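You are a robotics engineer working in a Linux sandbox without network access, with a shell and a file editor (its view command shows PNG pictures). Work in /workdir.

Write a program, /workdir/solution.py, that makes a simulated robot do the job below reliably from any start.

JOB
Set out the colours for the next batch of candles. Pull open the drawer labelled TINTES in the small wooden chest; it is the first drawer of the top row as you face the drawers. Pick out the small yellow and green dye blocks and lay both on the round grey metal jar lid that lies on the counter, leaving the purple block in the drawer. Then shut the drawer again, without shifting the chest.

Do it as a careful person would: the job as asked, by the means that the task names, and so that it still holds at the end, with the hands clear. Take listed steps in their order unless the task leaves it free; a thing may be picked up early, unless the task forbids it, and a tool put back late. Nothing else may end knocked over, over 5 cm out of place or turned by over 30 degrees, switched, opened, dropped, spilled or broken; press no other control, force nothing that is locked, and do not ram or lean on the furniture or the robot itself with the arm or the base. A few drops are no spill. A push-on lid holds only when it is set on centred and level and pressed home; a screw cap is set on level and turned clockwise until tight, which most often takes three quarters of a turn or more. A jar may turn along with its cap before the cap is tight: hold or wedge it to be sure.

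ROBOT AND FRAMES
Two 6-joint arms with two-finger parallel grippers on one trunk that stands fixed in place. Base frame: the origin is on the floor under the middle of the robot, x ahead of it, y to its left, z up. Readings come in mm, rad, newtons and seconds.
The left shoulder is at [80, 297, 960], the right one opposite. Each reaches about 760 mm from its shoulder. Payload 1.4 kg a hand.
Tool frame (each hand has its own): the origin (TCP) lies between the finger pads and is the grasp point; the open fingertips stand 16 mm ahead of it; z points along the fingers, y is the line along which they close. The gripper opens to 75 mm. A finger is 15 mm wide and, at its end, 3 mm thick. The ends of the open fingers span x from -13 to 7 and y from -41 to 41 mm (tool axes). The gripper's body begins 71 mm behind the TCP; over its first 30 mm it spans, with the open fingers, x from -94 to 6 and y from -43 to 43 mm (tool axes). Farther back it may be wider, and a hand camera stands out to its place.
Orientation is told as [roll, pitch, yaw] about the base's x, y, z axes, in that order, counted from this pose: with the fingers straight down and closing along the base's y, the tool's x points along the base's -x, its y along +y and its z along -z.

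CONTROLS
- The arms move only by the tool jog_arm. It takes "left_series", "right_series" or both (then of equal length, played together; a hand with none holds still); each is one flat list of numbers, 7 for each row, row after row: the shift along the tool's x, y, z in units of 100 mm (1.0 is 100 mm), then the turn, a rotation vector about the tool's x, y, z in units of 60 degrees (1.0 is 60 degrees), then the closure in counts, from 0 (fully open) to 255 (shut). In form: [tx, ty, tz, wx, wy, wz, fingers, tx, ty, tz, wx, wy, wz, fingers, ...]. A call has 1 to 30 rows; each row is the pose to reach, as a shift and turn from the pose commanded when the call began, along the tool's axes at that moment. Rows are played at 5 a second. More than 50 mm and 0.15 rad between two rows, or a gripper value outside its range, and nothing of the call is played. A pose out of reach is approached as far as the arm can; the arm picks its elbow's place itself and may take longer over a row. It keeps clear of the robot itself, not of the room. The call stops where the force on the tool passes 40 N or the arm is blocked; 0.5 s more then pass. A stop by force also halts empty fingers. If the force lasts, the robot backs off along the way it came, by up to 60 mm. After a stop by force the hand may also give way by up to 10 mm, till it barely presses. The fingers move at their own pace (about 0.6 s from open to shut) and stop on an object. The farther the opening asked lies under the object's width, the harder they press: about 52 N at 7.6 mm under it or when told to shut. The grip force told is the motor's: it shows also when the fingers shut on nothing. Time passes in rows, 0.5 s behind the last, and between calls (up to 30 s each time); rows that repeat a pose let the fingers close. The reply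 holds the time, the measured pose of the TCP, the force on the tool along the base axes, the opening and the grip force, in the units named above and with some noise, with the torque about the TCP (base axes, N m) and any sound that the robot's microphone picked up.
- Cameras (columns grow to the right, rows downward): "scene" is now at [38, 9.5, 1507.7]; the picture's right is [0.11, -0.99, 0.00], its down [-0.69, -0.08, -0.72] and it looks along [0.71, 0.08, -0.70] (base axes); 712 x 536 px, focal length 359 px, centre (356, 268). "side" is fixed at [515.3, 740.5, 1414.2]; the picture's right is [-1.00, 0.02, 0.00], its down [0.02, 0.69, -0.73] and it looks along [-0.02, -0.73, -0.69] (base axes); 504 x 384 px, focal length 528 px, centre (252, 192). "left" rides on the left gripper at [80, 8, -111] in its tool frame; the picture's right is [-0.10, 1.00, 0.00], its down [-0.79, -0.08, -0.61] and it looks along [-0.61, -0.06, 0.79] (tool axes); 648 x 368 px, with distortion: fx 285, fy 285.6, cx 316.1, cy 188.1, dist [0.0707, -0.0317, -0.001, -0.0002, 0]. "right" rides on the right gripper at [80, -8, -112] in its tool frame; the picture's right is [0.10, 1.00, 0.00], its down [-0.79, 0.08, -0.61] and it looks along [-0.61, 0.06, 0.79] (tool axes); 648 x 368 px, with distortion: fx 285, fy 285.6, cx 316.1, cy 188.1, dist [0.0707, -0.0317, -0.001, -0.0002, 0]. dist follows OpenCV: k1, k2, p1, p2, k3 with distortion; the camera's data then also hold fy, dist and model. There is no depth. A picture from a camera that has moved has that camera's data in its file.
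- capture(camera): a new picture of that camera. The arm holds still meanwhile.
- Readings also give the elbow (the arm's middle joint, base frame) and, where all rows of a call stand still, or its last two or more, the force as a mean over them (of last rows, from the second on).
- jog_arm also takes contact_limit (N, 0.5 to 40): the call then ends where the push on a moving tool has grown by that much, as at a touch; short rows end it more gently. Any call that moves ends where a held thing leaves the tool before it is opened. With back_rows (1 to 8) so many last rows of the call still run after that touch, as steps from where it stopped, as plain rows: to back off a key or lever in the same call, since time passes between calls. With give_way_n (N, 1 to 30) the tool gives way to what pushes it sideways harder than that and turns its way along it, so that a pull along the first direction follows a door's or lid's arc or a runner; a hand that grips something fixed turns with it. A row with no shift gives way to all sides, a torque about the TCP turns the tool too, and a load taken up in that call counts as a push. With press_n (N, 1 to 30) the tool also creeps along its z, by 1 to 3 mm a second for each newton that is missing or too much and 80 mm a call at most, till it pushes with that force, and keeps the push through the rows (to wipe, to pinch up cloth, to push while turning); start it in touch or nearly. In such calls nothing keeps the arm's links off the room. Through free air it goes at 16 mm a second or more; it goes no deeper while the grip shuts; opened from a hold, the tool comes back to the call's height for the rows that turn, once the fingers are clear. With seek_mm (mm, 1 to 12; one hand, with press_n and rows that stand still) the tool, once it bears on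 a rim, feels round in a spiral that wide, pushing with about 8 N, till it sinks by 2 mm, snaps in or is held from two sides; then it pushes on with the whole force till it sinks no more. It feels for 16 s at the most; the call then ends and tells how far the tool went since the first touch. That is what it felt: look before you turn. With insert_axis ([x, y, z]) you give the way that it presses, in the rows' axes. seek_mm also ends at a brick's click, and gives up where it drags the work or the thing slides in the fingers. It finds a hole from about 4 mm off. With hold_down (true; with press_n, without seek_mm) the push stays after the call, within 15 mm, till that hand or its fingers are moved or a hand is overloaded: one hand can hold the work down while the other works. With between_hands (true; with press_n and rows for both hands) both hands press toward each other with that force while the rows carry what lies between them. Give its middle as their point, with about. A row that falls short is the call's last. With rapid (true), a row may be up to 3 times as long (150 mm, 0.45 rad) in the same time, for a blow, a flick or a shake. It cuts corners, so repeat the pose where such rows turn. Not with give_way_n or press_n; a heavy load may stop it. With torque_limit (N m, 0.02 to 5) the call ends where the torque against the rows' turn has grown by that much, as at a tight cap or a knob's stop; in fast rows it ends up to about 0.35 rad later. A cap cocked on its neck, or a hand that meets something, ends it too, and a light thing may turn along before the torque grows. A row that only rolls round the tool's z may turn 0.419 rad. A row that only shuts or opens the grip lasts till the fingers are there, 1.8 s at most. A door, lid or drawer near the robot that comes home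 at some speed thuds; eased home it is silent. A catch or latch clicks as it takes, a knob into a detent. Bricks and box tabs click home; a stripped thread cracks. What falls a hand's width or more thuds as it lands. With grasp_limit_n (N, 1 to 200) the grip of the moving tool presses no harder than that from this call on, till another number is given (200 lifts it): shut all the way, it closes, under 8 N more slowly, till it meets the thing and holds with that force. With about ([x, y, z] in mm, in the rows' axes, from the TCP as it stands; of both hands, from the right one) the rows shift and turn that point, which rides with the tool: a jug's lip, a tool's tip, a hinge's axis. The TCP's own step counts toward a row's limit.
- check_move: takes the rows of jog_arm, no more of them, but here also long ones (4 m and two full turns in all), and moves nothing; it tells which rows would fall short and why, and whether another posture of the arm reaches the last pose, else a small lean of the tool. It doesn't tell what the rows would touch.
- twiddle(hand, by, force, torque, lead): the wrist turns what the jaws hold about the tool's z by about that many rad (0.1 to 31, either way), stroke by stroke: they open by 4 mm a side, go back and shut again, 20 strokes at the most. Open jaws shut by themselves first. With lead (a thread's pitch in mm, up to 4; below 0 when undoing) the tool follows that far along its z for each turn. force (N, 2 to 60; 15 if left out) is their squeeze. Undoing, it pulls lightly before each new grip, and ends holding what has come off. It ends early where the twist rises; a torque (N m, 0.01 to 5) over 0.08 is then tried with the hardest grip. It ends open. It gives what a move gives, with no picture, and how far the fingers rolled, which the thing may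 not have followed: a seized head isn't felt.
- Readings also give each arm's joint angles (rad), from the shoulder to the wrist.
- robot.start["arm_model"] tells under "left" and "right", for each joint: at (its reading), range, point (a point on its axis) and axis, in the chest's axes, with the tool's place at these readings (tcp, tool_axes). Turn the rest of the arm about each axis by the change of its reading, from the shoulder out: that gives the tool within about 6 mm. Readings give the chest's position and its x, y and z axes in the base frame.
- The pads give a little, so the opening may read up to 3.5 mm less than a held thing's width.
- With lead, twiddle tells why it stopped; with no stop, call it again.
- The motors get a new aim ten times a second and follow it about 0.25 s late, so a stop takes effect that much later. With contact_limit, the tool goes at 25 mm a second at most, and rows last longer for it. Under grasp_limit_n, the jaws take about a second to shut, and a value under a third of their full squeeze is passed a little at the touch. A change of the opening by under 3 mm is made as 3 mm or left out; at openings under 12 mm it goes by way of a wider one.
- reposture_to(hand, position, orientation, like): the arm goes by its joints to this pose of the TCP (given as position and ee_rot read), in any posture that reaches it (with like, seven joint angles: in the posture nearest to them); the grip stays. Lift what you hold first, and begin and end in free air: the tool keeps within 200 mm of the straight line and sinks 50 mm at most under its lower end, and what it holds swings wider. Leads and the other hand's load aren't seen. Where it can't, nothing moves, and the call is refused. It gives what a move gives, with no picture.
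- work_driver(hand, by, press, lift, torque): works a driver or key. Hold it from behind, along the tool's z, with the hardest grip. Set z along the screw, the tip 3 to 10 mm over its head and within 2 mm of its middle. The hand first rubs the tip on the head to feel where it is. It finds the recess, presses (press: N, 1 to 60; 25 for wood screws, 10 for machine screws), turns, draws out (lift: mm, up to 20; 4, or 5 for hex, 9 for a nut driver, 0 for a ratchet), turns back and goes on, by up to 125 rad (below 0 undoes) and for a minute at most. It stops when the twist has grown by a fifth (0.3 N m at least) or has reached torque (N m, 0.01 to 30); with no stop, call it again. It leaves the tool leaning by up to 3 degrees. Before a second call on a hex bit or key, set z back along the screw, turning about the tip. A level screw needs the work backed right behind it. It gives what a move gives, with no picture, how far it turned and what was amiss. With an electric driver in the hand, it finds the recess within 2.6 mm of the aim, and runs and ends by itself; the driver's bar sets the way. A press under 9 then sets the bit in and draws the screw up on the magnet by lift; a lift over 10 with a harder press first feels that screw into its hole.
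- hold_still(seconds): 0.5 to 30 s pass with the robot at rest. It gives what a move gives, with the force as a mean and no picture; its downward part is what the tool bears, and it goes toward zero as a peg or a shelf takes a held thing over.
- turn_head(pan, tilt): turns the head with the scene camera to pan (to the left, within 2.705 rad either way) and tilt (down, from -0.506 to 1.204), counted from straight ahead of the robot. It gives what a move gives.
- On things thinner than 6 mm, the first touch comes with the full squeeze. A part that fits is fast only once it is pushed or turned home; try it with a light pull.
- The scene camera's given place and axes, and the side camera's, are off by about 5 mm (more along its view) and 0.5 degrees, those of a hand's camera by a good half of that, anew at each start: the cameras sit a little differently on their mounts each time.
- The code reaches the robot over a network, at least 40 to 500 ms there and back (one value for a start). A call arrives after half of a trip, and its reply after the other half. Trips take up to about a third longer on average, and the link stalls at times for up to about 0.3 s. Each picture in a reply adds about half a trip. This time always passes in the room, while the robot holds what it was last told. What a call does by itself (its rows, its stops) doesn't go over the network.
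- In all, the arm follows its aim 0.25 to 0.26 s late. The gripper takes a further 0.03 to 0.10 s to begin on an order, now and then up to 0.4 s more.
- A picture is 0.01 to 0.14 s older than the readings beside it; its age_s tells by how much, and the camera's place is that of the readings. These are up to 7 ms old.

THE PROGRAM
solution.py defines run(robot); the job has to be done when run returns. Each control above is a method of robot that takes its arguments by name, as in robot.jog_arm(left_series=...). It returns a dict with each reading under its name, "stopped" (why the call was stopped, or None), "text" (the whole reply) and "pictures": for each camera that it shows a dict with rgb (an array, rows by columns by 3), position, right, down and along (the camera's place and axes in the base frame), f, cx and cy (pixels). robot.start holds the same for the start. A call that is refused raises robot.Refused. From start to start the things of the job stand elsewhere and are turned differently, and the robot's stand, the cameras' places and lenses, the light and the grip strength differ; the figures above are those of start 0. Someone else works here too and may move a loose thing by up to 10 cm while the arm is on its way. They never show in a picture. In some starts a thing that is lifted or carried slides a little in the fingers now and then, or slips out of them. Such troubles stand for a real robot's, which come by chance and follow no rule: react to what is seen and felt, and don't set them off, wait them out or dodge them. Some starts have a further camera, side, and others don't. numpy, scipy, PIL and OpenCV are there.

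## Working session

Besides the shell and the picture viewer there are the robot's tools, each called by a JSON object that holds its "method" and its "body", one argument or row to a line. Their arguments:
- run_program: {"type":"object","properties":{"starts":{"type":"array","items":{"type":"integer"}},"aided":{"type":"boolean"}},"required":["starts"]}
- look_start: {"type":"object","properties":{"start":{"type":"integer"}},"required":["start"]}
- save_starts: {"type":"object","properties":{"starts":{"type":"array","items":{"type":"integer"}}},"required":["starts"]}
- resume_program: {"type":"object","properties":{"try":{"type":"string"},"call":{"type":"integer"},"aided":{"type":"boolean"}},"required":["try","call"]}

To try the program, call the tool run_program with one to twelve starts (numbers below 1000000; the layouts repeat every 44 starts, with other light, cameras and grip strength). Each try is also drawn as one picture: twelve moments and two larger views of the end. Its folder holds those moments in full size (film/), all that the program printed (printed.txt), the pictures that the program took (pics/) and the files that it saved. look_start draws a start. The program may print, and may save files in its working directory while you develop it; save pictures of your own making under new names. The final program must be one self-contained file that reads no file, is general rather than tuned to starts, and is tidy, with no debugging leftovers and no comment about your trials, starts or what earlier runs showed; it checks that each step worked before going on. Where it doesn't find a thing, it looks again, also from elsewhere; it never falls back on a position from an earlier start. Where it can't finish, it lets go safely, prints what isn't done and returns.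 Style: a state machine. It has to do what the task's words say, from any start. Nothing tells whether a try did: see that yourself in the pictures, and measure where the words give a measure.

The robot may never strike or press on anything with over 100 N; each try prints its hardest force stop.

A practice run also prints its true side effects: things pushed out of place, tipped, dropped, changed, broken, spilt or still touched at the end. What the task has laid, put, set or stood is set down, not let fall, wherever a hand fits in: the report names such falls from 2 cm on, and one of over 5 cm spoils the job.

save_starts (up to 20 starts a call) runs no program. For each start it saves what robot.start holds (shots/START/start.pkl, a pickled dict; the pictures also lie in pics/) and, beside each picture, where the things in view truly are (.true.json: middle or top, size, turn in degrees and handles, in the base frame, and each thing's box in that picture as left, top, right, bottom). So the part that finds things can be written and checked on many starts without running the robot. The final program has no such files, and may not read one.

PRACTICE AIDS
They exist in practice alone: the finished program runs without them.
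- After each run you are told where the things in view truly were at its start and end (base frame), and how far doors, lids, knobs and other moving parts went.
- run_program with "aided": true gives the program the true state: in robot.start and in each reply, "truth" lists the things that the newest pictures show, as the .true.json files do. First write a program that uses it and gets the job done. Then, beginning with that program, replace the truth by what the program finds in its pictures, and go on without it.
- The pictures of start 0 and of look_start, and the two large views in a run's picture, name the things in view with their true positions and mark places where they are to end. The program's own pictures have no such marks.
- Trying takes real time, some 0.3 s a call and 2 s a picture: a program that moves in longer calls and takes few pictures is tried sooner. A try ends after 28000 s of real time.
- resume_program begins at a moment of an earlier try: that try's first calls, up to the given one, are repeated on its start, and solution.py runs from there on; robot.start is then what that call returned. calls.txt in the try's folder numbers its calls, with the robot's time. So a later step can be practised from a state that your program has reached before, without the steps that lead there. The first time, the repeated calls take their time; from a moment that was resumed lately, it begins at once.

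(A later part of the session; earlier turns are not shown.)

```bash
cd /workdir; cat src/a_base.py src/b_chest.py src/c_hand.py
```

```text
from collections import namedtuple
from copy import copy
from enum import Enum, auto

import cv2
import numpy as np
from scipy.spatial.transform import Rotation

UP = np.array([0.0, 0.0, 1.0])
FINGERS_DOWN = np.diag([-1.0, 1.0, -1.0])


def turn(rotvec):
    rotvec = np.array(rotvec, float)
    return Rotation.from_rotvec(rotvec.reshape(-1, 3)).as_matrix().reshape(rotvec.shape + (3,))


def turn_between(a, b):
    """Rotation vector that takes the axes a to the axes b."""
    return Rotation.from_matrix(b @ a.swapaxes(-1, -2)).as_rotvec()


def hand_axes(yaw, pitch, roll=0.0):
    """Tool axes for a heading, a lean about the closing line (below 0: forward) and a slope of that line."""
    angles = np.stack(np.broadcast_arrays(yaw, roll, pitch), -1)
    axes = Rotation.from_euler("ZXY", angles.reshape(-1, 3), degrees=True).as_matrix()
    return axes.reshape(angles.shape + (3,)) @ FINGERS_DOWN


def unit(v):
    return v / np.maximum(np.linalg.norm(v, axis=-1, keepdims=True), 1e-9)


def along(rows, marks, places):
    """The rows, which stand at these marks, interpolated at other places."""
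    return np.stack([np.interp(places, marks, column) for column in rows.T], -1)


def combinations(*ranges):
    return np.stack(np.meshgrid(*ranges, indexing="ij"), -1).reshape(-1, len(ranges)).T.astype(float)


class Pose:
    """A frame, or an array of frames: the origin p and the axes, the columns of R."""

    def __init__(self, p, R):
        p, R = np.asarray(p, float), np.asarray(R, float)
        shape = np.broadcast_shapes(p.shape[:-1], R.shape[:-2])
        self.p, self.R = np.broadcast_to(p, shape + (3,)), np.broadcast_to(R, shape + (3, 3))

    def __getitem__(self, index):
        return Pose(self.p[index], self.R[index])

    def __matmul__(self, other):
        return Pose(self.p + (self.R @ other.p[..., None])[..., 0], self.R @ other.R)

    def inverse(self):
        return Pose(-self.R.T @ self.p, self.R.T)

    def outward(self, points):
        origin = self.p if self.p.ndim == 1 else self.p[..., None, :]
        return np.asarray(points, float) @ self.R.swapaxes(-1, -2) + origin

    def inward(self, points):
        return (np.asarray(points, float) - self.p) @ self.R

    def shifted(self, by):
        return Pose(self.p + by, self.R)

    def nudged(self, d):
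        return Pose(self.p + d[..., :3], turn(d[..., 3:6]) @ self.R)

    def way_to(self, other):
        return np.concatenate([other.p - self.p, turn_between(self.R, other.R)], -1)


class View:
    """A picture with its lens; pose is the camera's (x right, y down, z along)."""

    def __init__(self, picture):
        self.rgb = np.asarray(picture["rgb"], np.float32)
        u, _, v = np.linalg.svd(np.array([picture["right"], picture["down"], picture["along"]], float).T)
        self.pose = Pose(picture["position"], u @ v)
        self.f = np.array([picture["f"], picture.get("fy", picture["f"])], float)
        self.centre = np.array([picture["cx"], picture["cy"]], float) - 0.5
        self.dist = np.array(picture.get("dist", np.zeros(5)), float)
        self.free = np.ones(self.rgb.shape[:2], np.float32)

    def distort(self, xy):
        k1, k2, p1, p2, k3 = self.dist[:5]
        x, y = xy[..., 0], xy[..., 1]
        r2 = np.minimum(x * x + y * y, 2.5)
        gain = 1 + r2 * (k1 + r2 * (k2 + r2 * k3))
        return np.stack([x * gain + 2 * p1 * x * y + p2 * (r2 + 2 * x * x),
                         y * gain + p1 * (r2 + 2 * y * y) + 2 * p2 * x * y], -1)

    def project(self, points, pose=None):
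        q = (pose or self.pose).inward(points)
        uv = self.distort(q[..., :2] / np.maximum(q[..., 2:], 1.0)) * self.f + self.centre
        return np.where(q[..., 2:] > 15, uv, -1e4)

    def rays(self, uv, pose=None):
        seen = (np.asarray(uv, float) - self.centre) / self.f
        xy = seen
        for _ in range(6):
            xy = xy + seen - self.distort(xy)
        return unit(np.concatenate([xy, np.ones_like(xy[..., :1])], -1)) @ (pose or self.pose).R.T

    def on_level(self, uv, z):
        """Where the rays through these pixels meet the height z."""
        d = self.rays(uv)
        return self.pose.p + d * ((z - self.pose.p[2]) / np.minimum(d[..., 2:], -1e-3))

    def sees(self, uv):
        return sample(self.free, uv) > 0.99


def sample(image, uv):
    """Bilinear values of an image at any array of pixel places; 0 outside it."""
    flat = np.asarray(uv, np.float32).reshape(-1, 2)
    padded = np.zeros((max(1, -(-len(flat) // 1024)) * 1024, 2), np.float32)
    padded[:len(flat)] = flat
    values = cv2.remap(image, padded.reshape(-1, 1024, 2), None, cv2.INTER_LINEAR)
    return values.reshape((-1,) + image.shape[2:])[:len(flat)].reshape(np.shape(uv)[:-1] + image.shape[2:])


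def blur(image, sigma):
    return cv2.GaussianBlur(image, (0, 0), sigma)


# The chest's own frame: origin on the counter under the middle of its front, x into it, y to the left.
COUNTER_Z = 720.0
CHEST_BOX = ([0, -165, 0], [150, 165, 162])
COLUMN, ROW = 107.33, 77.0
DRAWER_Y, DRAWER_FLOOR, DRAWER_RIM, DRAWER_HALF = COLUMN, 90.0, 144.3, 42.5
KNOB = np.array([-18.0, DRAWER_Y, 108.0])
NOTHING, WOOD, LABEL, BRASS = 0, 1, 2, 3


def chest_parts(opening):
    """Boxes (low corner, high corner, material, whether it rides with the dye drawer)."""
    parts = [(*CHEST_BOX, WOOD, False)]
    for column in (-1, 0, 1):
        for row in (0, 1):
            y, z, rides = column * COLUMN, row * ROW, (column, row) == (1, 1)
            parts += [([-4, y - 48.4, z + 9.3], [1, y + 48.4, z + 75.5], WOOD, rides),
                      ([-4.1, y - 30, z + 53], [-4, y + 30, z + 67], LABEL, rides),
                      ([-22, y - 9, z + 22], [-13, y + 9, z + 40], BRASS, rides),
                      ([-13, y - 4.5, z + 26.5], [-4, y + 4.5, z + 35.5], BRASS, rides)]
    y, half, rim = DRAWER_Y, DRAWER_HALF, DRAWER_RIM
    parts += [([1, y + half, 86], [130, y + half + 4, rim], WOOD, True),
              ([1, y - half - 4, 86], [130, y - half, rim], WOOD, True),
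              ([1, y - half, 86], [5, y + half, rim], WOOD, True),
              ([1, y - half, 86], [130, y + half, DRAWER_FLOOR], WOOD, True)]
    low, high, material, rides = (np.array(column, float) for column in zip(*parts))
    out = rides[:, None] * [opening, 0, 0]
    return low - out, high - out, material.astype(int), rides


def cast(origin, rays, low, high):
    """For each ray: the distance to the first box, that box (-1 if none) and the axis of the face met."""
    inverse = 1 / np.where(np.abs(rays) < 1e-9, 1e-9, rays)[:, None, :]
    a, b = (low - origin) * inverse, (high - origin) * inverse
    entry = np.minimum(a, b)
    near, far = entry.max(-1), np.maximum(a, b).min(-1)
    near = np.where((near < far) & (near > 0), near, 1e9)
    box, every = near.argmin(1), np.arange(len(rays))
    distance = near[every, box]
    return distance, np.where(distance < 1e9, box, -1), entry[every, box].argmax(-1)


def box_edges(low, high, spacing):
    """Points along the edges of boxes, with their directions and the boxes that they belong to."""
    points, tangents, owners = [], [], []
    for box, (lo, hi) in enumerate(zip(low, high)):
        for axis in range(3):
            count = int((hi[axis] - lo[axis]) / spacing[box])
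            if count < 2:
                continue
            j, k = (axis + 1) % 3, (axis + 2) % 3
            for a in (lo[j], hi[j])[:1 + int(hi[j] - lo[j] > 1)]:
                for b in (lo[k], hi[k])[:1 + int(hi[k] - lo[k] > 1)]:
                    edge = np.zeros((count, 3))
                    edge[:, axis] = lo[axis] + (np.arange(count) + 0.5) / count * (hi[axis] - lo[axis])
                    edge[:, j], edge[:, k] = a, b
                    points.append(edge)
                    tangents.append(np.tile(np.eye(3)[axis], (count, 1)))
                    owners.append(np.full(count, box))
    return np.concatenate(points), np.concatenate(tangents), np.concatenate(owners)


def woodness(rgb):
    """High on the chest's orange wood, low on the counter, the labels and the robot."""
    return np.clip((rgb[..., 0] - rgb[..., 2]) / (rgb[..., 0] + rgb[..., 2] + 10), 0.05, 0.45)


class Outline:
    """The chest's edges that a camera at `pose` (chest frame) sees, and how they move in the picture
    with seven numbers: the camera's shift and turn, and the drawer's opening."""

    def __init__(self, view, pose, opening, side=2.0):
        low, high, material, rides = chest_parts(opening)
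        spacing = np.select([material == LABEL, material == BRASS], [3.0, 1e3], 6.0)
        points, tangents, owner = box_edges(low, high, spacing)
        reach = np.linalg.norm(points - pose.p, axis=1)
        uv = view.project(points, pose)
        along = view.project(points + tangents, pose) - uv
        normal = unit(along[:, ::-1] * [1, -1])
        keep = (cast(pose.p, unit(points - pose.p), low, high)[0] > reach - 0.6) & (uv[:, 0] > -1e3)
        keep &= np.linalg.norm(along, axis=1) * reach > 0.25 * view.f[0]
        points, owner, uv, normal = points[keep], owner[keep], uv[keep], normal[keep]
        (d0, b0, f0), (d1, b1, f1) = (cast(pose.p, view.rays(uv + s * side * normal, pose), low, high)
                                      for s in (-1, 1))
        m0, m1 = (np.where(b < 0, NOTHING, material[b]) for b in (b0, b1))
        sign = (m1 == WOOD).astype(float) - (m0 == WOOD)
        label = material[owner] == LABEL
        crease = (m0 == WOOD) & (m1 == WOOD) & ((f0 != f1) | (np.abs(d0 - d1) > 25))
        keep = ((sign != 0) | crease) & (m0 != BRASS) & (m1 != BRASS) & (label == ((m0 == LABEL) | (m1 == LABEL)))
        self.points, self.uv, self.normal = points[keep], uv[keep], normal[keep]
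        self.sign, self.label, self.rides = sign[keep], label[keep], rides[owner[keep]]
        steps = np.diag([0.1, 0.1, 0.1, 1e-3, 1e-3, 1e-3, 0.1])
        self.motion = np.stack([(view.project(self.points - self.rides[:, None] * [d[6], 0, 0], pose.nudged(d))
                                 - self.uv) / d.sum() for d in steps], -1)


def wood_flux(view, uv, inward, sigma):
    """How much the wood begins at these pixels, going along `inward`."""
    wood = blur(woodness(blur(view.rgb, 0.6)), sigma)
    slope = np.dstack(np.gradient(wood)[::-1]) * (view.free[..., None] * 2.5 * sigma)
    return (sample(slope.astype(np.float32), uv) * inward).sum(-1)


def search_outline(view, pose, opening, spread):
    """Coarse match of the outline to the picture: a random search that narrows round its best draws."""
    random = np.random.default_rng(0)
    line = Outline(view, pose, opening)
    use = np.flatnonzero(line.sign)
    if len(use) < 20:
        return np.zeros(7)
    use = random.permutation(use)[:260]
    uv, motion, inward = line.uv[use], line.motion[use], (line.normal * line.sign[:, None])[use]
    weight = np.linalg.inv(spread)
    mean, cover = np.zeros(7), spread
    for sigma in (6, 5, 4, 3, 2.5, 2, 1.5):
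        draws = random.multivariate_normal(mean, cover, 1500)
        score = wood_flux(view, uv + (motion @ draws.T).transpose(2, 0, 1), inward, sigma).sum(1)
        score -= 0.15 * ((draws @ weight) * draws).sum(1)
        best = draws[np.argsort(-score)[:50]]
        mean, cover = best.mean(0), 1.5 * np.cov(best.T) + 1e-4 * spread
    return mean


def edge_offsets(view, uv, normal, reach, rise=None):
    """Offset along the normal and strength of the clearest edge near each pixel.
    Where `rise` is not 0, only an edge whose blue rises with that sign counts."""
    steps = np.arange(-reach - 1, reach + 1.01, 0.5)
    along = normal[:, ::-1] * [1, -1]
    places = uv[:, None] + steps[:, None] * normal[:, None]
    profile = np.mean([sample(view.rgb, places + s * along[:, None]) for s in (-1.5, -0.5, 0.5, 1.5)], 0)
    slope = (profile[:, 3:] - profile[:, :-3]) / (profile.mean(1, keepdims=True) + 12)
    strength = np.linalg.norm(slope, axis=-1)
    if rise is not None:
        strength = np.where(rise[:, None] != 0, np.maximum(1.5 * rise[:, None] * slope[..., 2], 0), strength)
    middle = (steps[3:] + steps[:-3]) / 2
    inner = strength[:, 1:-1]
    peaks = inner * (inner >= strength[:, :-2]) * (inner >= strength[:, 2:])
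    i = (peaks * np.exp(-0.5 * (middle[1:-1] / reach) ** 2)).argmax(1) + 1
    every = np.arange(len(uv))
    a, b, c = (strength[every, i + k] for k in (-1, 0, 1))
    offset = middle[i] + 0.5 * np.clip(0.5 * (c - a) / np.maximum(2 * b - a - c, 1e-6), -1, 1)
    return offset, peaks[every, i - 1] * view.sees(places).all(1)


class Match:
    """The chest's outline fitted to a picture: the camera's pose in the chest's frame, the opening,
    what the picture tells about these seven numbers, and the share of the edges that was found."""

    def __init__(self, view, pose, opening, spread, search=True):
        weight = np.linalg.inv(spread)
        total = search_outline(view, pose, opening, spread) if search else np.zeros(7)
        for reach, width in ((4, 2.5), (3, 1.5), (2.5, 1.0), (2, 0.8), (2, 0.7)):
            line = Outline(view, pose.nudged(total), opening + total[6])
            offset, strength = edge_offsets(view, line.uv, line.normal, reach, -line.sign * line.label)
            rows = (line.motion * line.normal[..., None]).sum(1)
            trust = np.clip((strength - 0.08) / 0.25, 0, 1) * np.where(line.sign != 0, 1.0, 0.5)
            step = np.zeros(7)
            for _ in range(6):
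                w = trust / (1 + ((offset - rows @ step) / width) ** 2) ** 2
                told = (rows.T * w) @ rows
                pull = (rows.T * w) @ offset
                step = np.linalg.solve(told + weight, pull - weight @ total)
            total = total + step
        self.pose, self.opening = pose.nudged(total), opening + total[6]
        self.told, self.pull = told, pull - told @ step
        self.line = line
        self.found = (np.abs(offset - rows @ step) < 1.0) & (strength > 0.12)
        expected = (line.sign != 0) & view.sees(line.uv)
        self.count = int((self.found & expected).sum())
        self.share = self.count / max(expected.sum(), 1)


# The fingers in the tool's frame: at each z, the x of the back edge and the thickness.
TIP_Z, FINGER_FRONT = 16.0, 6.5
FINGER_PROFILE = np.array([(16, -4.6, 2.7), (8, -10.2, 3.8), (2, -15.6, 4.9), (-4, -21, 6.0), (-12, -28.3, 7.4),
                           (-19, -34.7, 10.3), (-25, -40.2, 12.8), (-30, -45, 14.9), (-35, -50, 17), (-40, -58, 19),
                           (-46, -71.5, 21.5), (-52, -89, 23.5), (-58, -92, 24), (-66, -94, 24)])
# A finger's outline as its own camera sees it: the line's ends (y from the pad), the way inward, its samples.
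FINGER_OUTLINE = [((6.5, 2.9, 13.2), (6.5, 7.2, -11), (0, -1, 0), 12),
                  ((6.5, 7.8, -13), (6.5, 21.2, -45.1), (0, -1, 0), 10),
                  ((-5.5, 0, 13.2), (-19, 0.1, -1.8), (0, 1, 0), 8),
                  ((-20.8, 0.2, -3.8), (-35, 1.2, -19.3), (0, 1, 0), 5),
                  ((-3, 0, 14.2), (4.8, 0, 14.2), (0, 1, 0), 4),
                  ((6.5, 0.9, 14.2), (6.5, 1.8, 14.2), (-1, 0, 0), 4)]


def mask_own_hand(view, mount, gap):
    """Marks the pixels that the hand hides from its own camera; mount is the camera's pose on the tool."""
    hidden = np.zeros(view.free.shape, np.uint8)
    z, back, thick = FINGER_PROFILE.T
    for side in (-1, 1):
        rings = np.stack([np.stack(np.broadcast_arrays(x, side * (gap / 2 + y), z), -1)
                          for x in (FINGER_FRONT, back) for y in (0.0, thick)], 1)
        for pair in zip(rings, rings[1:]):
            corners = view.project(np.concatenate(pair), mount).astype(np.int32)
            cv2.fillConvexPoly(hidden, cv2.convexHull(corners), 1)
    body = [(x, y, z) for x in (FINGER_FRONT + 4, -40) for y in (-48, 48) for z in (-58, -100)]
    body += [(FINGER_FRONT + 4, side * (gap / 2 + 24), z) for side in (-1, 1) for z in (-58, -80)]
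    cv2.fillConvexPoly(hidden, cv2.convexHull(view.project(body, mount).astype(np.int32)), 1)
    view.free = 1.0 - cv2.dilate(hidden, np.ones((7, 7), np.uint8)).astype(np.float32)


class Mount:
    """The hand camera's true place on the tool, told by where the fingers show in its first pictures."""

    def __init__(self, nominal):
        self.nominal = self.pose = nominal
        across, along = np.arange(-7, 7.1, 0.4), np.arange(-13, 13.1, 0.8)
        shifts = np.stack(np.meshgrid(across, across, along, indexing="ij"), -1)
        self.shifts = shifts @ nominal.R.T
        self.score = -0.15 * ((shifts / [1.7, 1.7, 3.6]) ** 2).sum(-1)
        self.pictures = 0

    def learn(self, view, gap):
        if self.pictures >= 6 or gap < 20:
            return
        self.pictures += 1
        rgb = blur(view.rgb, 0.7)
        value = rgb.max(-1) + 0.7 * (rgb[..., 0] - rgb[..., 2]).clip(0)
        contrast = cv2.morphologyEx(value, cv2.MORPH_GRADIENT, np.ones((7, 7)))
        slope = np.dstack(np.gradient(value)[::-1]) * (2.5 / (blur(contrast, 2.0) + 25))[..., None]
        for side in (-1, 1):
            for start, end, inward, count in FINGER_OUTLINE:
                line = (np.linspace(start, end, count) + [0, gap / 2, 0]) * [1, side, 1]
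                first, last, inside = view.project([line[0], line[-1], line[0] + np.multiply(inward, [1, side, 1])],
                                                   self.nominal)
                normal = unit((last - first)[::-1] * [1, -1])
                rise = (slope @ normal * np.sign((first - inside) @ normal)).clip(0).astype(np.float32)
                for point in line:
                    self.score += sample(rise, view.project(point - self.shifts, self.nominal))
        weight = np.exp(self.score - self.score.max())
        self.pose = self.nominal.shifted(np.tensordot(weight, self.shifts, 3) / weight.sum())
```

```bash
cd /workdir; cat src/d_things.py src/e_chain.py src/f_room.py
```

```text
LID_RADIUS, LID_HEIGHT = 35.7, 12.0
BLOCK_WIDTH, BLOCK_HEIGHT = 14.0, 8.0
FLAT = np.array([BLOCK_WIDTH, BLOCK_WIDTH, BLOCK_HEIGHT])
ON_EDGE = np.array([BLOCK_WIDTH, BLOCK_HEIGHT, BLOCK_WIDTH])
CORNERS = np.array([(x, y, z) for x in (-0.5, 0.5) for y in (-0.5, 0.5) for z in (-0.5, 0.5)])


def circle(count):
    angles = np.arange(count) * 2 * np.pi / count
    return np.c_[np.cos(angles), np.sin(angles), 0 * angles]


def level_grid(centre, half, step):
    """Points of a level square grid, as rows along x and columns along y."""
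    x, y = np.meshgrid(*(np.arange(-h, h + step / 2, step) for h in np.broadcast_to(half, 2)), indexing="ij")
    return np.dstack([x, y, 0 * x]) + centre


def search_chest(view, opening):
    """The likeliest poses of the chest in a wide picture: wood where it should be, none on the labels or around."""
    rgb = blur(view.rgb, 0.6)
    wood = blur((woodness(rgb).clip(0, 0.35) - 0.05) * (rgb[..., 0] > 1.1 * rgb[..., 1]), 1.2)
    inside = [(x, y, 162) for x in (15, 75, 135) for y in np.linspace(-150, 150, 6)]
    inside += [(-4, y, z) for y in np.linspace(-145, 145, 4) for z in (18, 95)]
    labels = [(-4 - opening * (c == r == 1), c * COLUMN + y, 60 + r * ROW)
              for c in (-1, 0, 1) for r in (0, 1) for y in (-22, 22)]
    outside = [(x, y, z) for x, z in ((-35, 0), (168, 162)) for y in np.linspace(-150, 150, 6)]
    outside += [(x, y, z) for x, z in ((0, 10), (140, 162)) for y in (-185, 185)]
    places = level_grid([560, -100, COUNTER_Z], [320, 500], 8.0).reshape(-1, 3)
    found = []
    for yaw in np.radians(np.arange(-42, 43, 6)):
        axes, score = turn(UP * yaw), 0
        for points, weight in ((inside, 1.0), (labels, -0.5), (outside, -0.5)):
            score += weight * sample(wood, view.project(places[:, None] + np.array(points) @ axes.T)).mean(1)
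        found.append((score.max(), Pose(places[score.argmax()], axes)))
    return [pose for _, pose in sorted(found, key=lambda item: -item[0])[:4]]


def match_from_afar(view, chest, opening, opening_spread):
    """Matches the chest, whose place on the counter is only roughly known, to a picture of the scene camera."""
    pose = chest.inverse() @ view.pose
    slides = np.array([[10, 0, 0, 0, 0, 0, 0], [0, 10, 0, 0, 0, 0, 0], 0.05 * np.r_[np.cross(UP, pose.p), UP, 0]])
    spread = slides.T @ slides + np.diag([5, 5, 6, 0.009, 0.009, 0.009, opening_spread]) ** 2
    return Match(view, pose, opening, spread)


def bare_counter(view, grid, lid, shown):
    """Which points of a level grid show plain counter that runs on unbroken from the lid's surroundings."""
    rgb = np.log(sample(blur(view.rgb, 0.8), view.project(grid)) + 15)
    known, away = shown(grid), np.linalg.norm((grid - lid)[..., :2], axis=-1)
    around = known & (away > 50) & (away < 90)
    off = rgb - np.median(rgb[around], 0)
    light = off.mean(-1)
    edges = np.hypot(*np.gradient(blur(light, 1.0))) / np.linalg.norm(grid[1, 0] - grid[0, 0])
    plain = known & (np.abs(light) < 0.9) & (np.ptp(off, axis=-1) < 0.2) & (edges < 0.012)
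    patches = cv2.connectedComponents(cv2.erode(np.uint8(plain), np.ones((3, 3))), connectivity=4)[1]
    sizes = np.bincount(patches[around], minlength=2)
    return patches == 1 + sizes[1:].argmax()


def search_lid(view, centre, half, shown):
    """The place near `centre` that looks most like the lid's grey round top, and how much (0 to 1)."""
    step, rim = 2.0, int(LID_RADIUS / 2) + 3
    grid = level_grid(centre, np.add(half, rim * step), step)
    rgb = blur(sample(blur(view.rgb, 0.7), view.project(grid)), 0.7)
    known = cv2.erode(shown(grid).astype(np.float32), np.ones((3, 3)))
    slope = np.dstack(np.gradient(np.log(rgb.mean(-1) + 15)))
    slope /= np.linalg.norm(slope, axis=-1, keepdims=True) + 0.025
    rows, columns = grid.shape[0] - 2 * rim, grid.shape[1] - 2 * rim
    score, seen, spokes = np.zeros((rows, columns)), np.zeros((rows, columns)), circle(48)[:, :2]
    for spoke in spokes:
        i, j = np.round(rim + spoke * LID_RADIUS / step).astype(int)
        window = np.s_[i:i + rows, j:j + columns]
        score += known[window] * (np.abs(slope[window] @ spoke) - np.abs(slope[window] @ (spoke[::-1] * [1, -1])))
        seen += known[window]
    colourful = blur((rgb.max(-1) - rgb.min(-1)) / (rgb.max(-1) + 20), 6)[rim:rim + rows, rim:rim + columns]
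    score = score / np.maximum(seen, 0.7 * len(spokes)) - 2 * np.maximum(colourful - 0.25, 0)
    i, j = np.unravel_index(score.argmax(), score.shape)
    return grid[i + rim, j + rim], score[i, j]


def fit_lid(view, top, height_spread, shown):
    """Fits the lid's upper edge to the picture: the middle of its top, and the share of the edge found."""
    start, spokes = np.array(top, float), circle(60)
    weight = np.diag(1 / np.array([10, 10, height_spread]) ** 2)
    for reach in (3, 2.5, 2, 2):
        points = top + spokes * LID_RADIUS
        uv = view.project(points)
        normal = unit((np.roll(uv, 1, 0) - np.roll(uv, -1, 0))[:, ::-1] * [1, -1])
        offset, strength = edge_offsets(view, uv, normal, reach)
        rows = np.stack([((view.project(points + axis) - uv) * normal).sum(1) for axis in np.eye(3)], 1)
        trust, step = np.clip((strength - 0.04) / 0.12, 0, 1) * shown(points), np.zeros(3)
        for _ in range(5):
            w = trust / (1 + (offset - rows @ step) ** 2) ** 2
            step = np.linalg.solve((rows.T * w) @ rows + weight, (rows.T * w) @ offset - weight @ (top - start))
        top = top + step
    return top, np.mean((trust > 0.2) & (np.abs(offset - rows @ step) < 1.0))


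def dye_share(rgb, colour):
    """How much each pixel has this block's colour, from 0 to 1; the chest's wood has none of the three."""
    red, green, blue = np.moveaxis(rgb / (rgb.max(-1, keepdims=True) + 8), -1, 0)
    greener, redder = green - 0.55 * blue - 0.45 * red, red - green
    signs = {"yellow": [greener / 0.12, redder / 0.04 + 1.5, (red - blue) / 0.15 - 1],
             "green": [greener / 0.15, -redder / 0.08 - 0.5],
             "purple": [-greener / 0.12 - 0.3]}
    return np.clip(signs[colour], 0, 1).prod(0)


def search_block(view, colour, floor, allowed, shown):
    """The point of the level grid `floor` on which this block seems to lie, and how clearly (0 to 1)."""
    top = floor + UP * BLOCK_HEIGHT
    step = np.linalg.norm(floor[1, 0] - floor[0, 0])
    known = shown(top).astype(np.float32)
    share = sample(dye_share(blur(view.rgb, 0.8), colour), view.project(top)) * known
    x, y = np.mgrid[-14:15, -14:15] * step
    core, ring = np.hypot(x, y) < 7, (np.hypot(x, y) > 12) & (np.hypot(x, y) < 18)
    means = [cv2.filter2D(share, -1, np.float32(k / k.sum()), borderType=cv2.BORDER_CONSTANT)
             / np.maximum(cv2.filter2D(known, -1, np.float32(k / k.sum()), borderType=cv2.BORDER_CONSTANT), least)
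             for k, least in ((core, 0.5), (ring, 0.25))]
    score = (means[0] - means[1]) * allowed
    best = np.unravel_index(score.argmax(), score.shape)
    return floor[best], score[best]


def fit_block(view, colour, foot, shown):
    """Fits a block that lies near `foot`, flat or on edge: its pose, its size, and how much of its top was seen."""
    step, half = 0.5, 40
    grid = level_grid(foot + UP * BLOCK_HEIGHT, 2 * half * step, step)
    known = cv2.erode(shown(grid[::2, ::2]).astype(np.float32), np.ones((3, 3)))
    known = cv2.resize(known, grid.shape[:2])
    rgb = sample(blur(view.rgb, 0.6), view.project(grid))
    dye = np.abs(rgb @ [-0.45, 1, -0.55]) * np.clip(4 * dye_share(rgb, colour), 0, 1)
    away = np.linalg.norm(grid[..., :2] - foot[:2], axis=-1)
    core, around = dye[(away < 7) & (known > 0.5)], dye[(away > 13) & (known > 0.5)]
    if min(len(core), len(around)) < 20:
        return None, FLAT, 0.0
    low = np.median(around)
    own = np.float32(np.clip(2 * (dye - low) / max(np.percentile(core, 70) - low, 1.0) - 1, -1, 1) * known)
    slant = (foot - view.pose.p)[:2] / (view.pose.p[2] - foot[2])
    best = (-np.inf,)
    for size, yaws, handicap in ((FLAT, range(0, 90, 3), 0), (ON_EDGE, range(0, 180, 6), 80)):
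        for yaw in np.radians(yaws):
            corners = (CORNERS * (size - [1.4, 1.4, 0])) @ turn(UP * yaw).T + UP * (size[2] / 2 - BLOCK_HEIGHT)
            flat = ((corners[:, :2] + corners[:, 2:] * slant) / step + half)[:, ::-1]
            whole, top = np.zeros((2, 2 * half + 1, 2 * half + 1), np.float32)
            for mask, outline in ((whole, flat), (top, flat[1::2])):
                cv2.fillConvexPoly(mask, cv2.convexHull(np.int32(outline * 16)), 1, shift=4)
            on_top = cv2.matchTemplate(own, top, cv2.TM_CCORR)
            score = on_top + 0.7 * cv2.matchTemplate(own.clip(0), whole - top, cv2.TM_CCORR) - handicap
            score[away[half:-half, half:-half] > 11] = -np.inf
            at = np.unravel_index(score.argmax(), score.shape)
            if score[at] > best[0]:
                middle = grid[at[0] + half, at[1] + half] + UP * (size[2] / 2 - BLOCK_HEIGHT)
                best = (score[at], Pose(middle, turn(UP * yaw)), size, on_top[at] / top.sum())
    return best[1:]


# An arm's joints: heading, shoulder, elbow, wrist pitch, wrist swing and twist, each followed by a link along x.
ARM_BASE = {"left": np.array([60.0, 300.0, 960.0]), "right": np.array([60.0, -300.0, 960.0])}
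JOINT_AXES = np.eye(3)[[2, 1, 1, 1, 2, 0]]
LINKS = np.array([20.0, 264.0, 252.3, 74.0, 0.0, 0.0])
JOINT_LOW = np.array([-2.5, -3.1, 0.2, -1.29, -1.53, -2.05])
JOINT_HIGH = np.array([2.5, 0.48, 2.81, 1.77, 1.53, 2.05])
FLANGE = Pose([166.3, 0, -44], [[0, 0, 1], [0, 1, 0], [-1, 0, 0]])


def link_ends(base, joints):
    """The frames at the ends of the six links."""
    frames = [Pose(base, np.eye(3))]
    for k, (axis, length) in enumerate(zip(JOINT_AXES, LINKS)):
        axes = turn(axis * joints[..., k:k + 1])
        frames.append(frames[-1] @ Pose(axes[..., 0] * length, axes))
    return frames[1:]


def tool_at(base, joints):
    return link_ends(base, joints)[-1] @ FLANGE


def joints_for(base, tool):
    """Joint angles for tool poses, elbow up; an elbow below 0 stands for a pose beyond the arm's length."""
    wrist = tool @ FLANGE.inverse()
    x, y, z = np.moveaxis(wrist.p - base, -1, 0)
    heading = np.arctan2(y, x)
    axes = turn(-heading[..., None] * UP) @ wrist.R
    lean = np.arctan2(-axes[..., 2, 0], axes[..., 0, 0])
    swing = np.arcsin(np.clip(axes[..., 1, 0], -1, 1))
    twist = np.arctan2(-axes[..., 1, 2], axes[..., 1, 1])
    hub, upper, fore, last = LINKS[:4]
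    out, down = np.hypot(x, y) - hub - last * np.cos(lean), -z - last * np.sin(lean)
    cosine = (out ** 2 + down ** 2 - upper ** 2 - fore ** 2) / (2 * upper * fore)
    elbow = np.arccos(np.clip(cosine, -1, 1)) - np.sqrt(2 * np.maximum(cosine - 1, 0))
    shoulder = np.arctan2(down, out) - np.arctan2(fore * np.sin(elbow), upper + fore * np.cos(elbow))
    return np.stack([heading, shoulder, elbow, lean - shoulder - elbow, swing, twist], -1)


def joint_margin(joints):
    return np.minimum(joints - JOINT_LOW, JOINT_HIGH - joints).min(-1)


class Solid:
    """A box, or an upright cylinder, about the origin of its pose."""

    def __init__(self, pose, size, cylinder=False):
        self.pose, self.size, self.cylinder = pose, np.array(size, float), cylinder

    @classmethod
    def between(cls, low, high, frame=Pose(np.zeros(3), np.eye(3))):
        return cls(Pose(frame.outward(np.add(low, high) / 2), frame.R), np.subtract(high, low))

    def corners(self):
        return self.pose.outward(CORNERS * self.size)

    def top(self):
        return self.pose.p[2] + self.size[2] / 2

    def foot(self):
        return self.pose.p - UP * self.size[2] / 2

    def distance(self, points):
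        x, y, z = np.abs(np.float32(self.pose.R.T) @ np.float32(points - self.pose.p).reshape(-1, 3).T)
        if self.cylinder:
            x, y = np.hypot(x, y), 0 * y
        x, y, z = (v - float(s) / 2 for v, s in zip((x, y, z), self.size))
        outside = np.sqrt(x.clip(0) ** 2 + y.clip(0) ** 2 + z.clip(0) ** 2)
        return (outside + np.maximum(np.maximum(x, y), z).clip(None, 0)).reshape(np.shape(points)[:-1])


ROBOT_TABLE = Solid.between([-400, -600, 0], [163, 600, 846])
ROBOT_PARTS = [ROBOT_TABLE, Solid(Pose([0, 0, 1200], np.eye(3)), [110, 110, 900], True)]
ROBOT_PARTS += [Solid(Pose(base - 60 * UP, np.eye(3)), [130, 130, 220], True) for base in ARM_BASE.values()]


def clearance(points, radii, solids):
    """For each set of spheres, the least distance to any of the solids, counted up to 60 mm."""
    least = np.full(points.shape[:-2], 60.0)
    flat = points.reshape(-1, 3)
    if len(flat):
        low, high = flat.min(0) - 100, flat.max(0) + 100
        for solid in solids:
            corners = solid.corners()
            if (corners.max(0) > low).all() and (corners.min(0) < high).all():
                least = np.minimum(least, (solid.distance(points) - radii).min(-1))
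    return least


class Room:
    """What has been seen of the chest, its drawer, the lid, the blocks and the bare counter (base frame)."""

    def __init__(self):
        self.chest = self.lid = self.bare = None
        self.opening, self.opening_spread = 0.0, 1.0
        self.blocks = {}
        self.counter = level_grid([550, 0, COUNTER_Z], [340, 480], 4.0)

    def drawer(self):
        """The frame at the middle of the front end of the drawer's floor."""
        return self.chest @ Pose([-self.opening, DRAWER_Y, DRAWER_FLOOR], np.eye(3))

    def in_drawer(self, point):
        x, y, z = self.drawer().inward(point)
        return 0 < x < 140 and abs(y) < DRAWER_HALF and 0 < z < 20

    def on_lid(self, point):
        return np.linalg.norm((point - self.lid)[:2]) < LID_RADIUS - 9 and point[2] > self.lid[2]

    def slide_drawer(self, opening, spread):
        for block in self.blocks.values():
            if self.in_drawer(block.pose.p):
                block.pose = block.pose.shifted(self.chest.R[:, 0] * (self.opening - opening))
        self.opening, self.opening_spread = opening, spread

    def solids(self, knob=True):
        """Everything fixed that a hand must keep clear of."""
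        found = ROBOT_PARTS + [Solid.between([163, -900, 0], [1200, 900, COUNTER_Z])]
        if self.chest is not None:
            found += [Solid.between(low, high, self.chest)
                      for low, high, material, rides in zip(*chest_parts(self.opening))
                      if material == WOOD or material == BRASS and (knob or not rides)]
        if self.lid is not None:
            size = [2 * LID_RADIUS, 2 * LID_RADIUS, LID_HEIGHT]
            found.append(Solid(Pose(self.lid - UP * LID_HEIGHT / 2, np.eye(3)), size, True))
        return found

    def solids_over(self, foot):
        """The same, with whatever bears a block at `foot` sunk out of the fingertips' way."""
        return [Solid(solid.pose.shifted(-14 * UP), solid.size, solid.cylinder)
                if solid.distance(foot - UP) < 8 and abs(solid.top() - foot[2]) < 8 else solid
                for solid in self.solids()]

    def hidden(self, eye, points):
        """Which points the chest hides from the eye."""
        low, high, material, _ = chest_parts(self.opening)
        origin, keep = self.chest.inward(eye), material != LABEL
        rays = self.chest.inward(points).reshape(-1, 3) - origin
        first = np.concatenate([cast(origin, unit(rays[i:i + 8000]), low[keep], high[keep])[0]
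                                for i in range(0, len(rays), 8000)])
        return (first < np.linalg.norm(rays, axis=1) - 0.5).reshape(np.shape(points)[:-1])

    def shown_in(self, view):
        return lambda points: view.sees(view.project(points)) & ~self.hidden(view.pose.p, points)

    def bare_margin(self, points):
        """How far the plain counter runs on round the places under these points."""
        cells = (points[..., :2] - self.counter[0, 0, :2]) / (self.counter[1, 1] - self.counter[0, 0])[:2]
        return sample(self.bare, cells[..., ::-1])

    def see_chest(self, view):
        """Finds the chest in a picture of the scene camera, whose pose is then told by the chest's."""
        def best_match(guesses):
            return max((match_from_afar(view, guess, self.opening, self.opening_spread) for guess in guesses),
                       key=lambda match: match.count)

        match = None if self.chest is None else best_match([self.chest])
        if match is None or match.share < 0.6:
            match = best_match(search_chest(view, self.opening))
        if match.share < 0.6 or match.count < 180:
            return False
        seen = view.pose @ match.pose.inverse()
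        ray = seen.p - view.pose.p
        chest = Pose(seen.p + ray * (COUNTER_Z - seen.p[2]) / ray[2],
                     turn(UP * np.arctan2(seen.R[1, 0], seen.R[0, 0])))
        if self.chest is None or np.abs(self.chest.way_to(chest) * [1, 1, 1, 0, 0, 300]).max() > 12:
            self.chest, self.blocks = chest, {}
        view.pose = self.chest @ match.pose
        if self.opening_spread > 1:
            self.slide_drawer(max(match.opening, 0.0), 1.0)
        return True

    def see_lid(self, view, near=None, within=0):
        """Finds the lid near a place, or anywhere on the counter in a picture of the scene camera."""
        shown, anywhere = self.shown_in(view), near is None
        centre, half = (self.counter.mean((0, 1)), [300, 380]) if anywhere else (near, within)
        top, score = search_lid(view, np.r_[centre[:2], COUNTER_Z + LID_HEIGHT], half, shown)
        top, share = fit_lid(view, top, 1.0 if anywhere else 3.0, shown)
        if score < 0.36 or share < 0.45:
            return False
        for block in self.blocks.values():
            if self.lid is not None and self.on_lid(block.pose.p):
                block.pose = block.pose.shifted(top - self.lid)
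        self.lid = top
        if anywhere:
            bare = bare_counter(view, self.counter, top, shown)
            step = np.linalg.norm(self.counter[1, 0] - self.counter[0, 0])
            self.bare = cv2.distanceTransform(np.uint8(bare), cv2.DIST_L2, 5) * step
        return True

    def floors(self, near, within):
        """Grids on the surfaces where a block can lie, each with the points of it that count."""
        in_drawer = level_grid([55, 0, 0], [52, DRAWER_HALF], 1.5)
        on_lid, on_counter = level_grid(self.lid, 54, 1.5), level_grid(np.r_[near[:2], COUNTER_Z], within + 20, 2.0)
        found = [(self.drawer().outward(in_drawer), (in_drawer[..., 0] > 8) & (np.abs(in_drawer[..., 1]) < 39)),
                 (on_lid, np.linalg.norm(on_lid - self.lid, axis=-1) < LID_RADIUS),
                 (on_counter, np.linalg.norm((on_counter - self.lid)[..., :2], axis=-1) > LID_RADIUS + 3),
                 (self.chest.outward(level_grid([75, 0, CHEST_BOX[1][2]], [75, 165], 2.0)), True)]
        found = [(grid, counts & (np.linalg.norm((grid - near)[..., :2], axis=-1) < within)) for grid, counts in found]
        return [(grid, counts) for grid, counts in found if counts.any()]

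    def spot_block(self, view, colour, near, within, ruled_out=()):
        """The likeliest foot of this block near a place, and how clearly it shows."""
        found = []
        for grid, counts in self.floors(near, within):
            for place in ruled_out:
                counts = counts & (np.linalg.norm(grid - place, axis=-1) > 25)
            found.append(search_block(view, colour, grid, counts, self.shown_in(view)))
        return max(found, key=lambda item: item[1])

    def see_block(self, view, colour, foot):
        """Notes the block's pose if it lies near `foot` in full view."""
        shown = self.shown_in(view)
        pose, size, fill = fit_block(view, colour, foot, shown)
        if pose is None or fill < 0.5 or shown(Solid(pose, size).corners()[1::2]).mean() < 0.7:
            return False
        self.blocks[colour] = Solid(pose, size)
        return True
```

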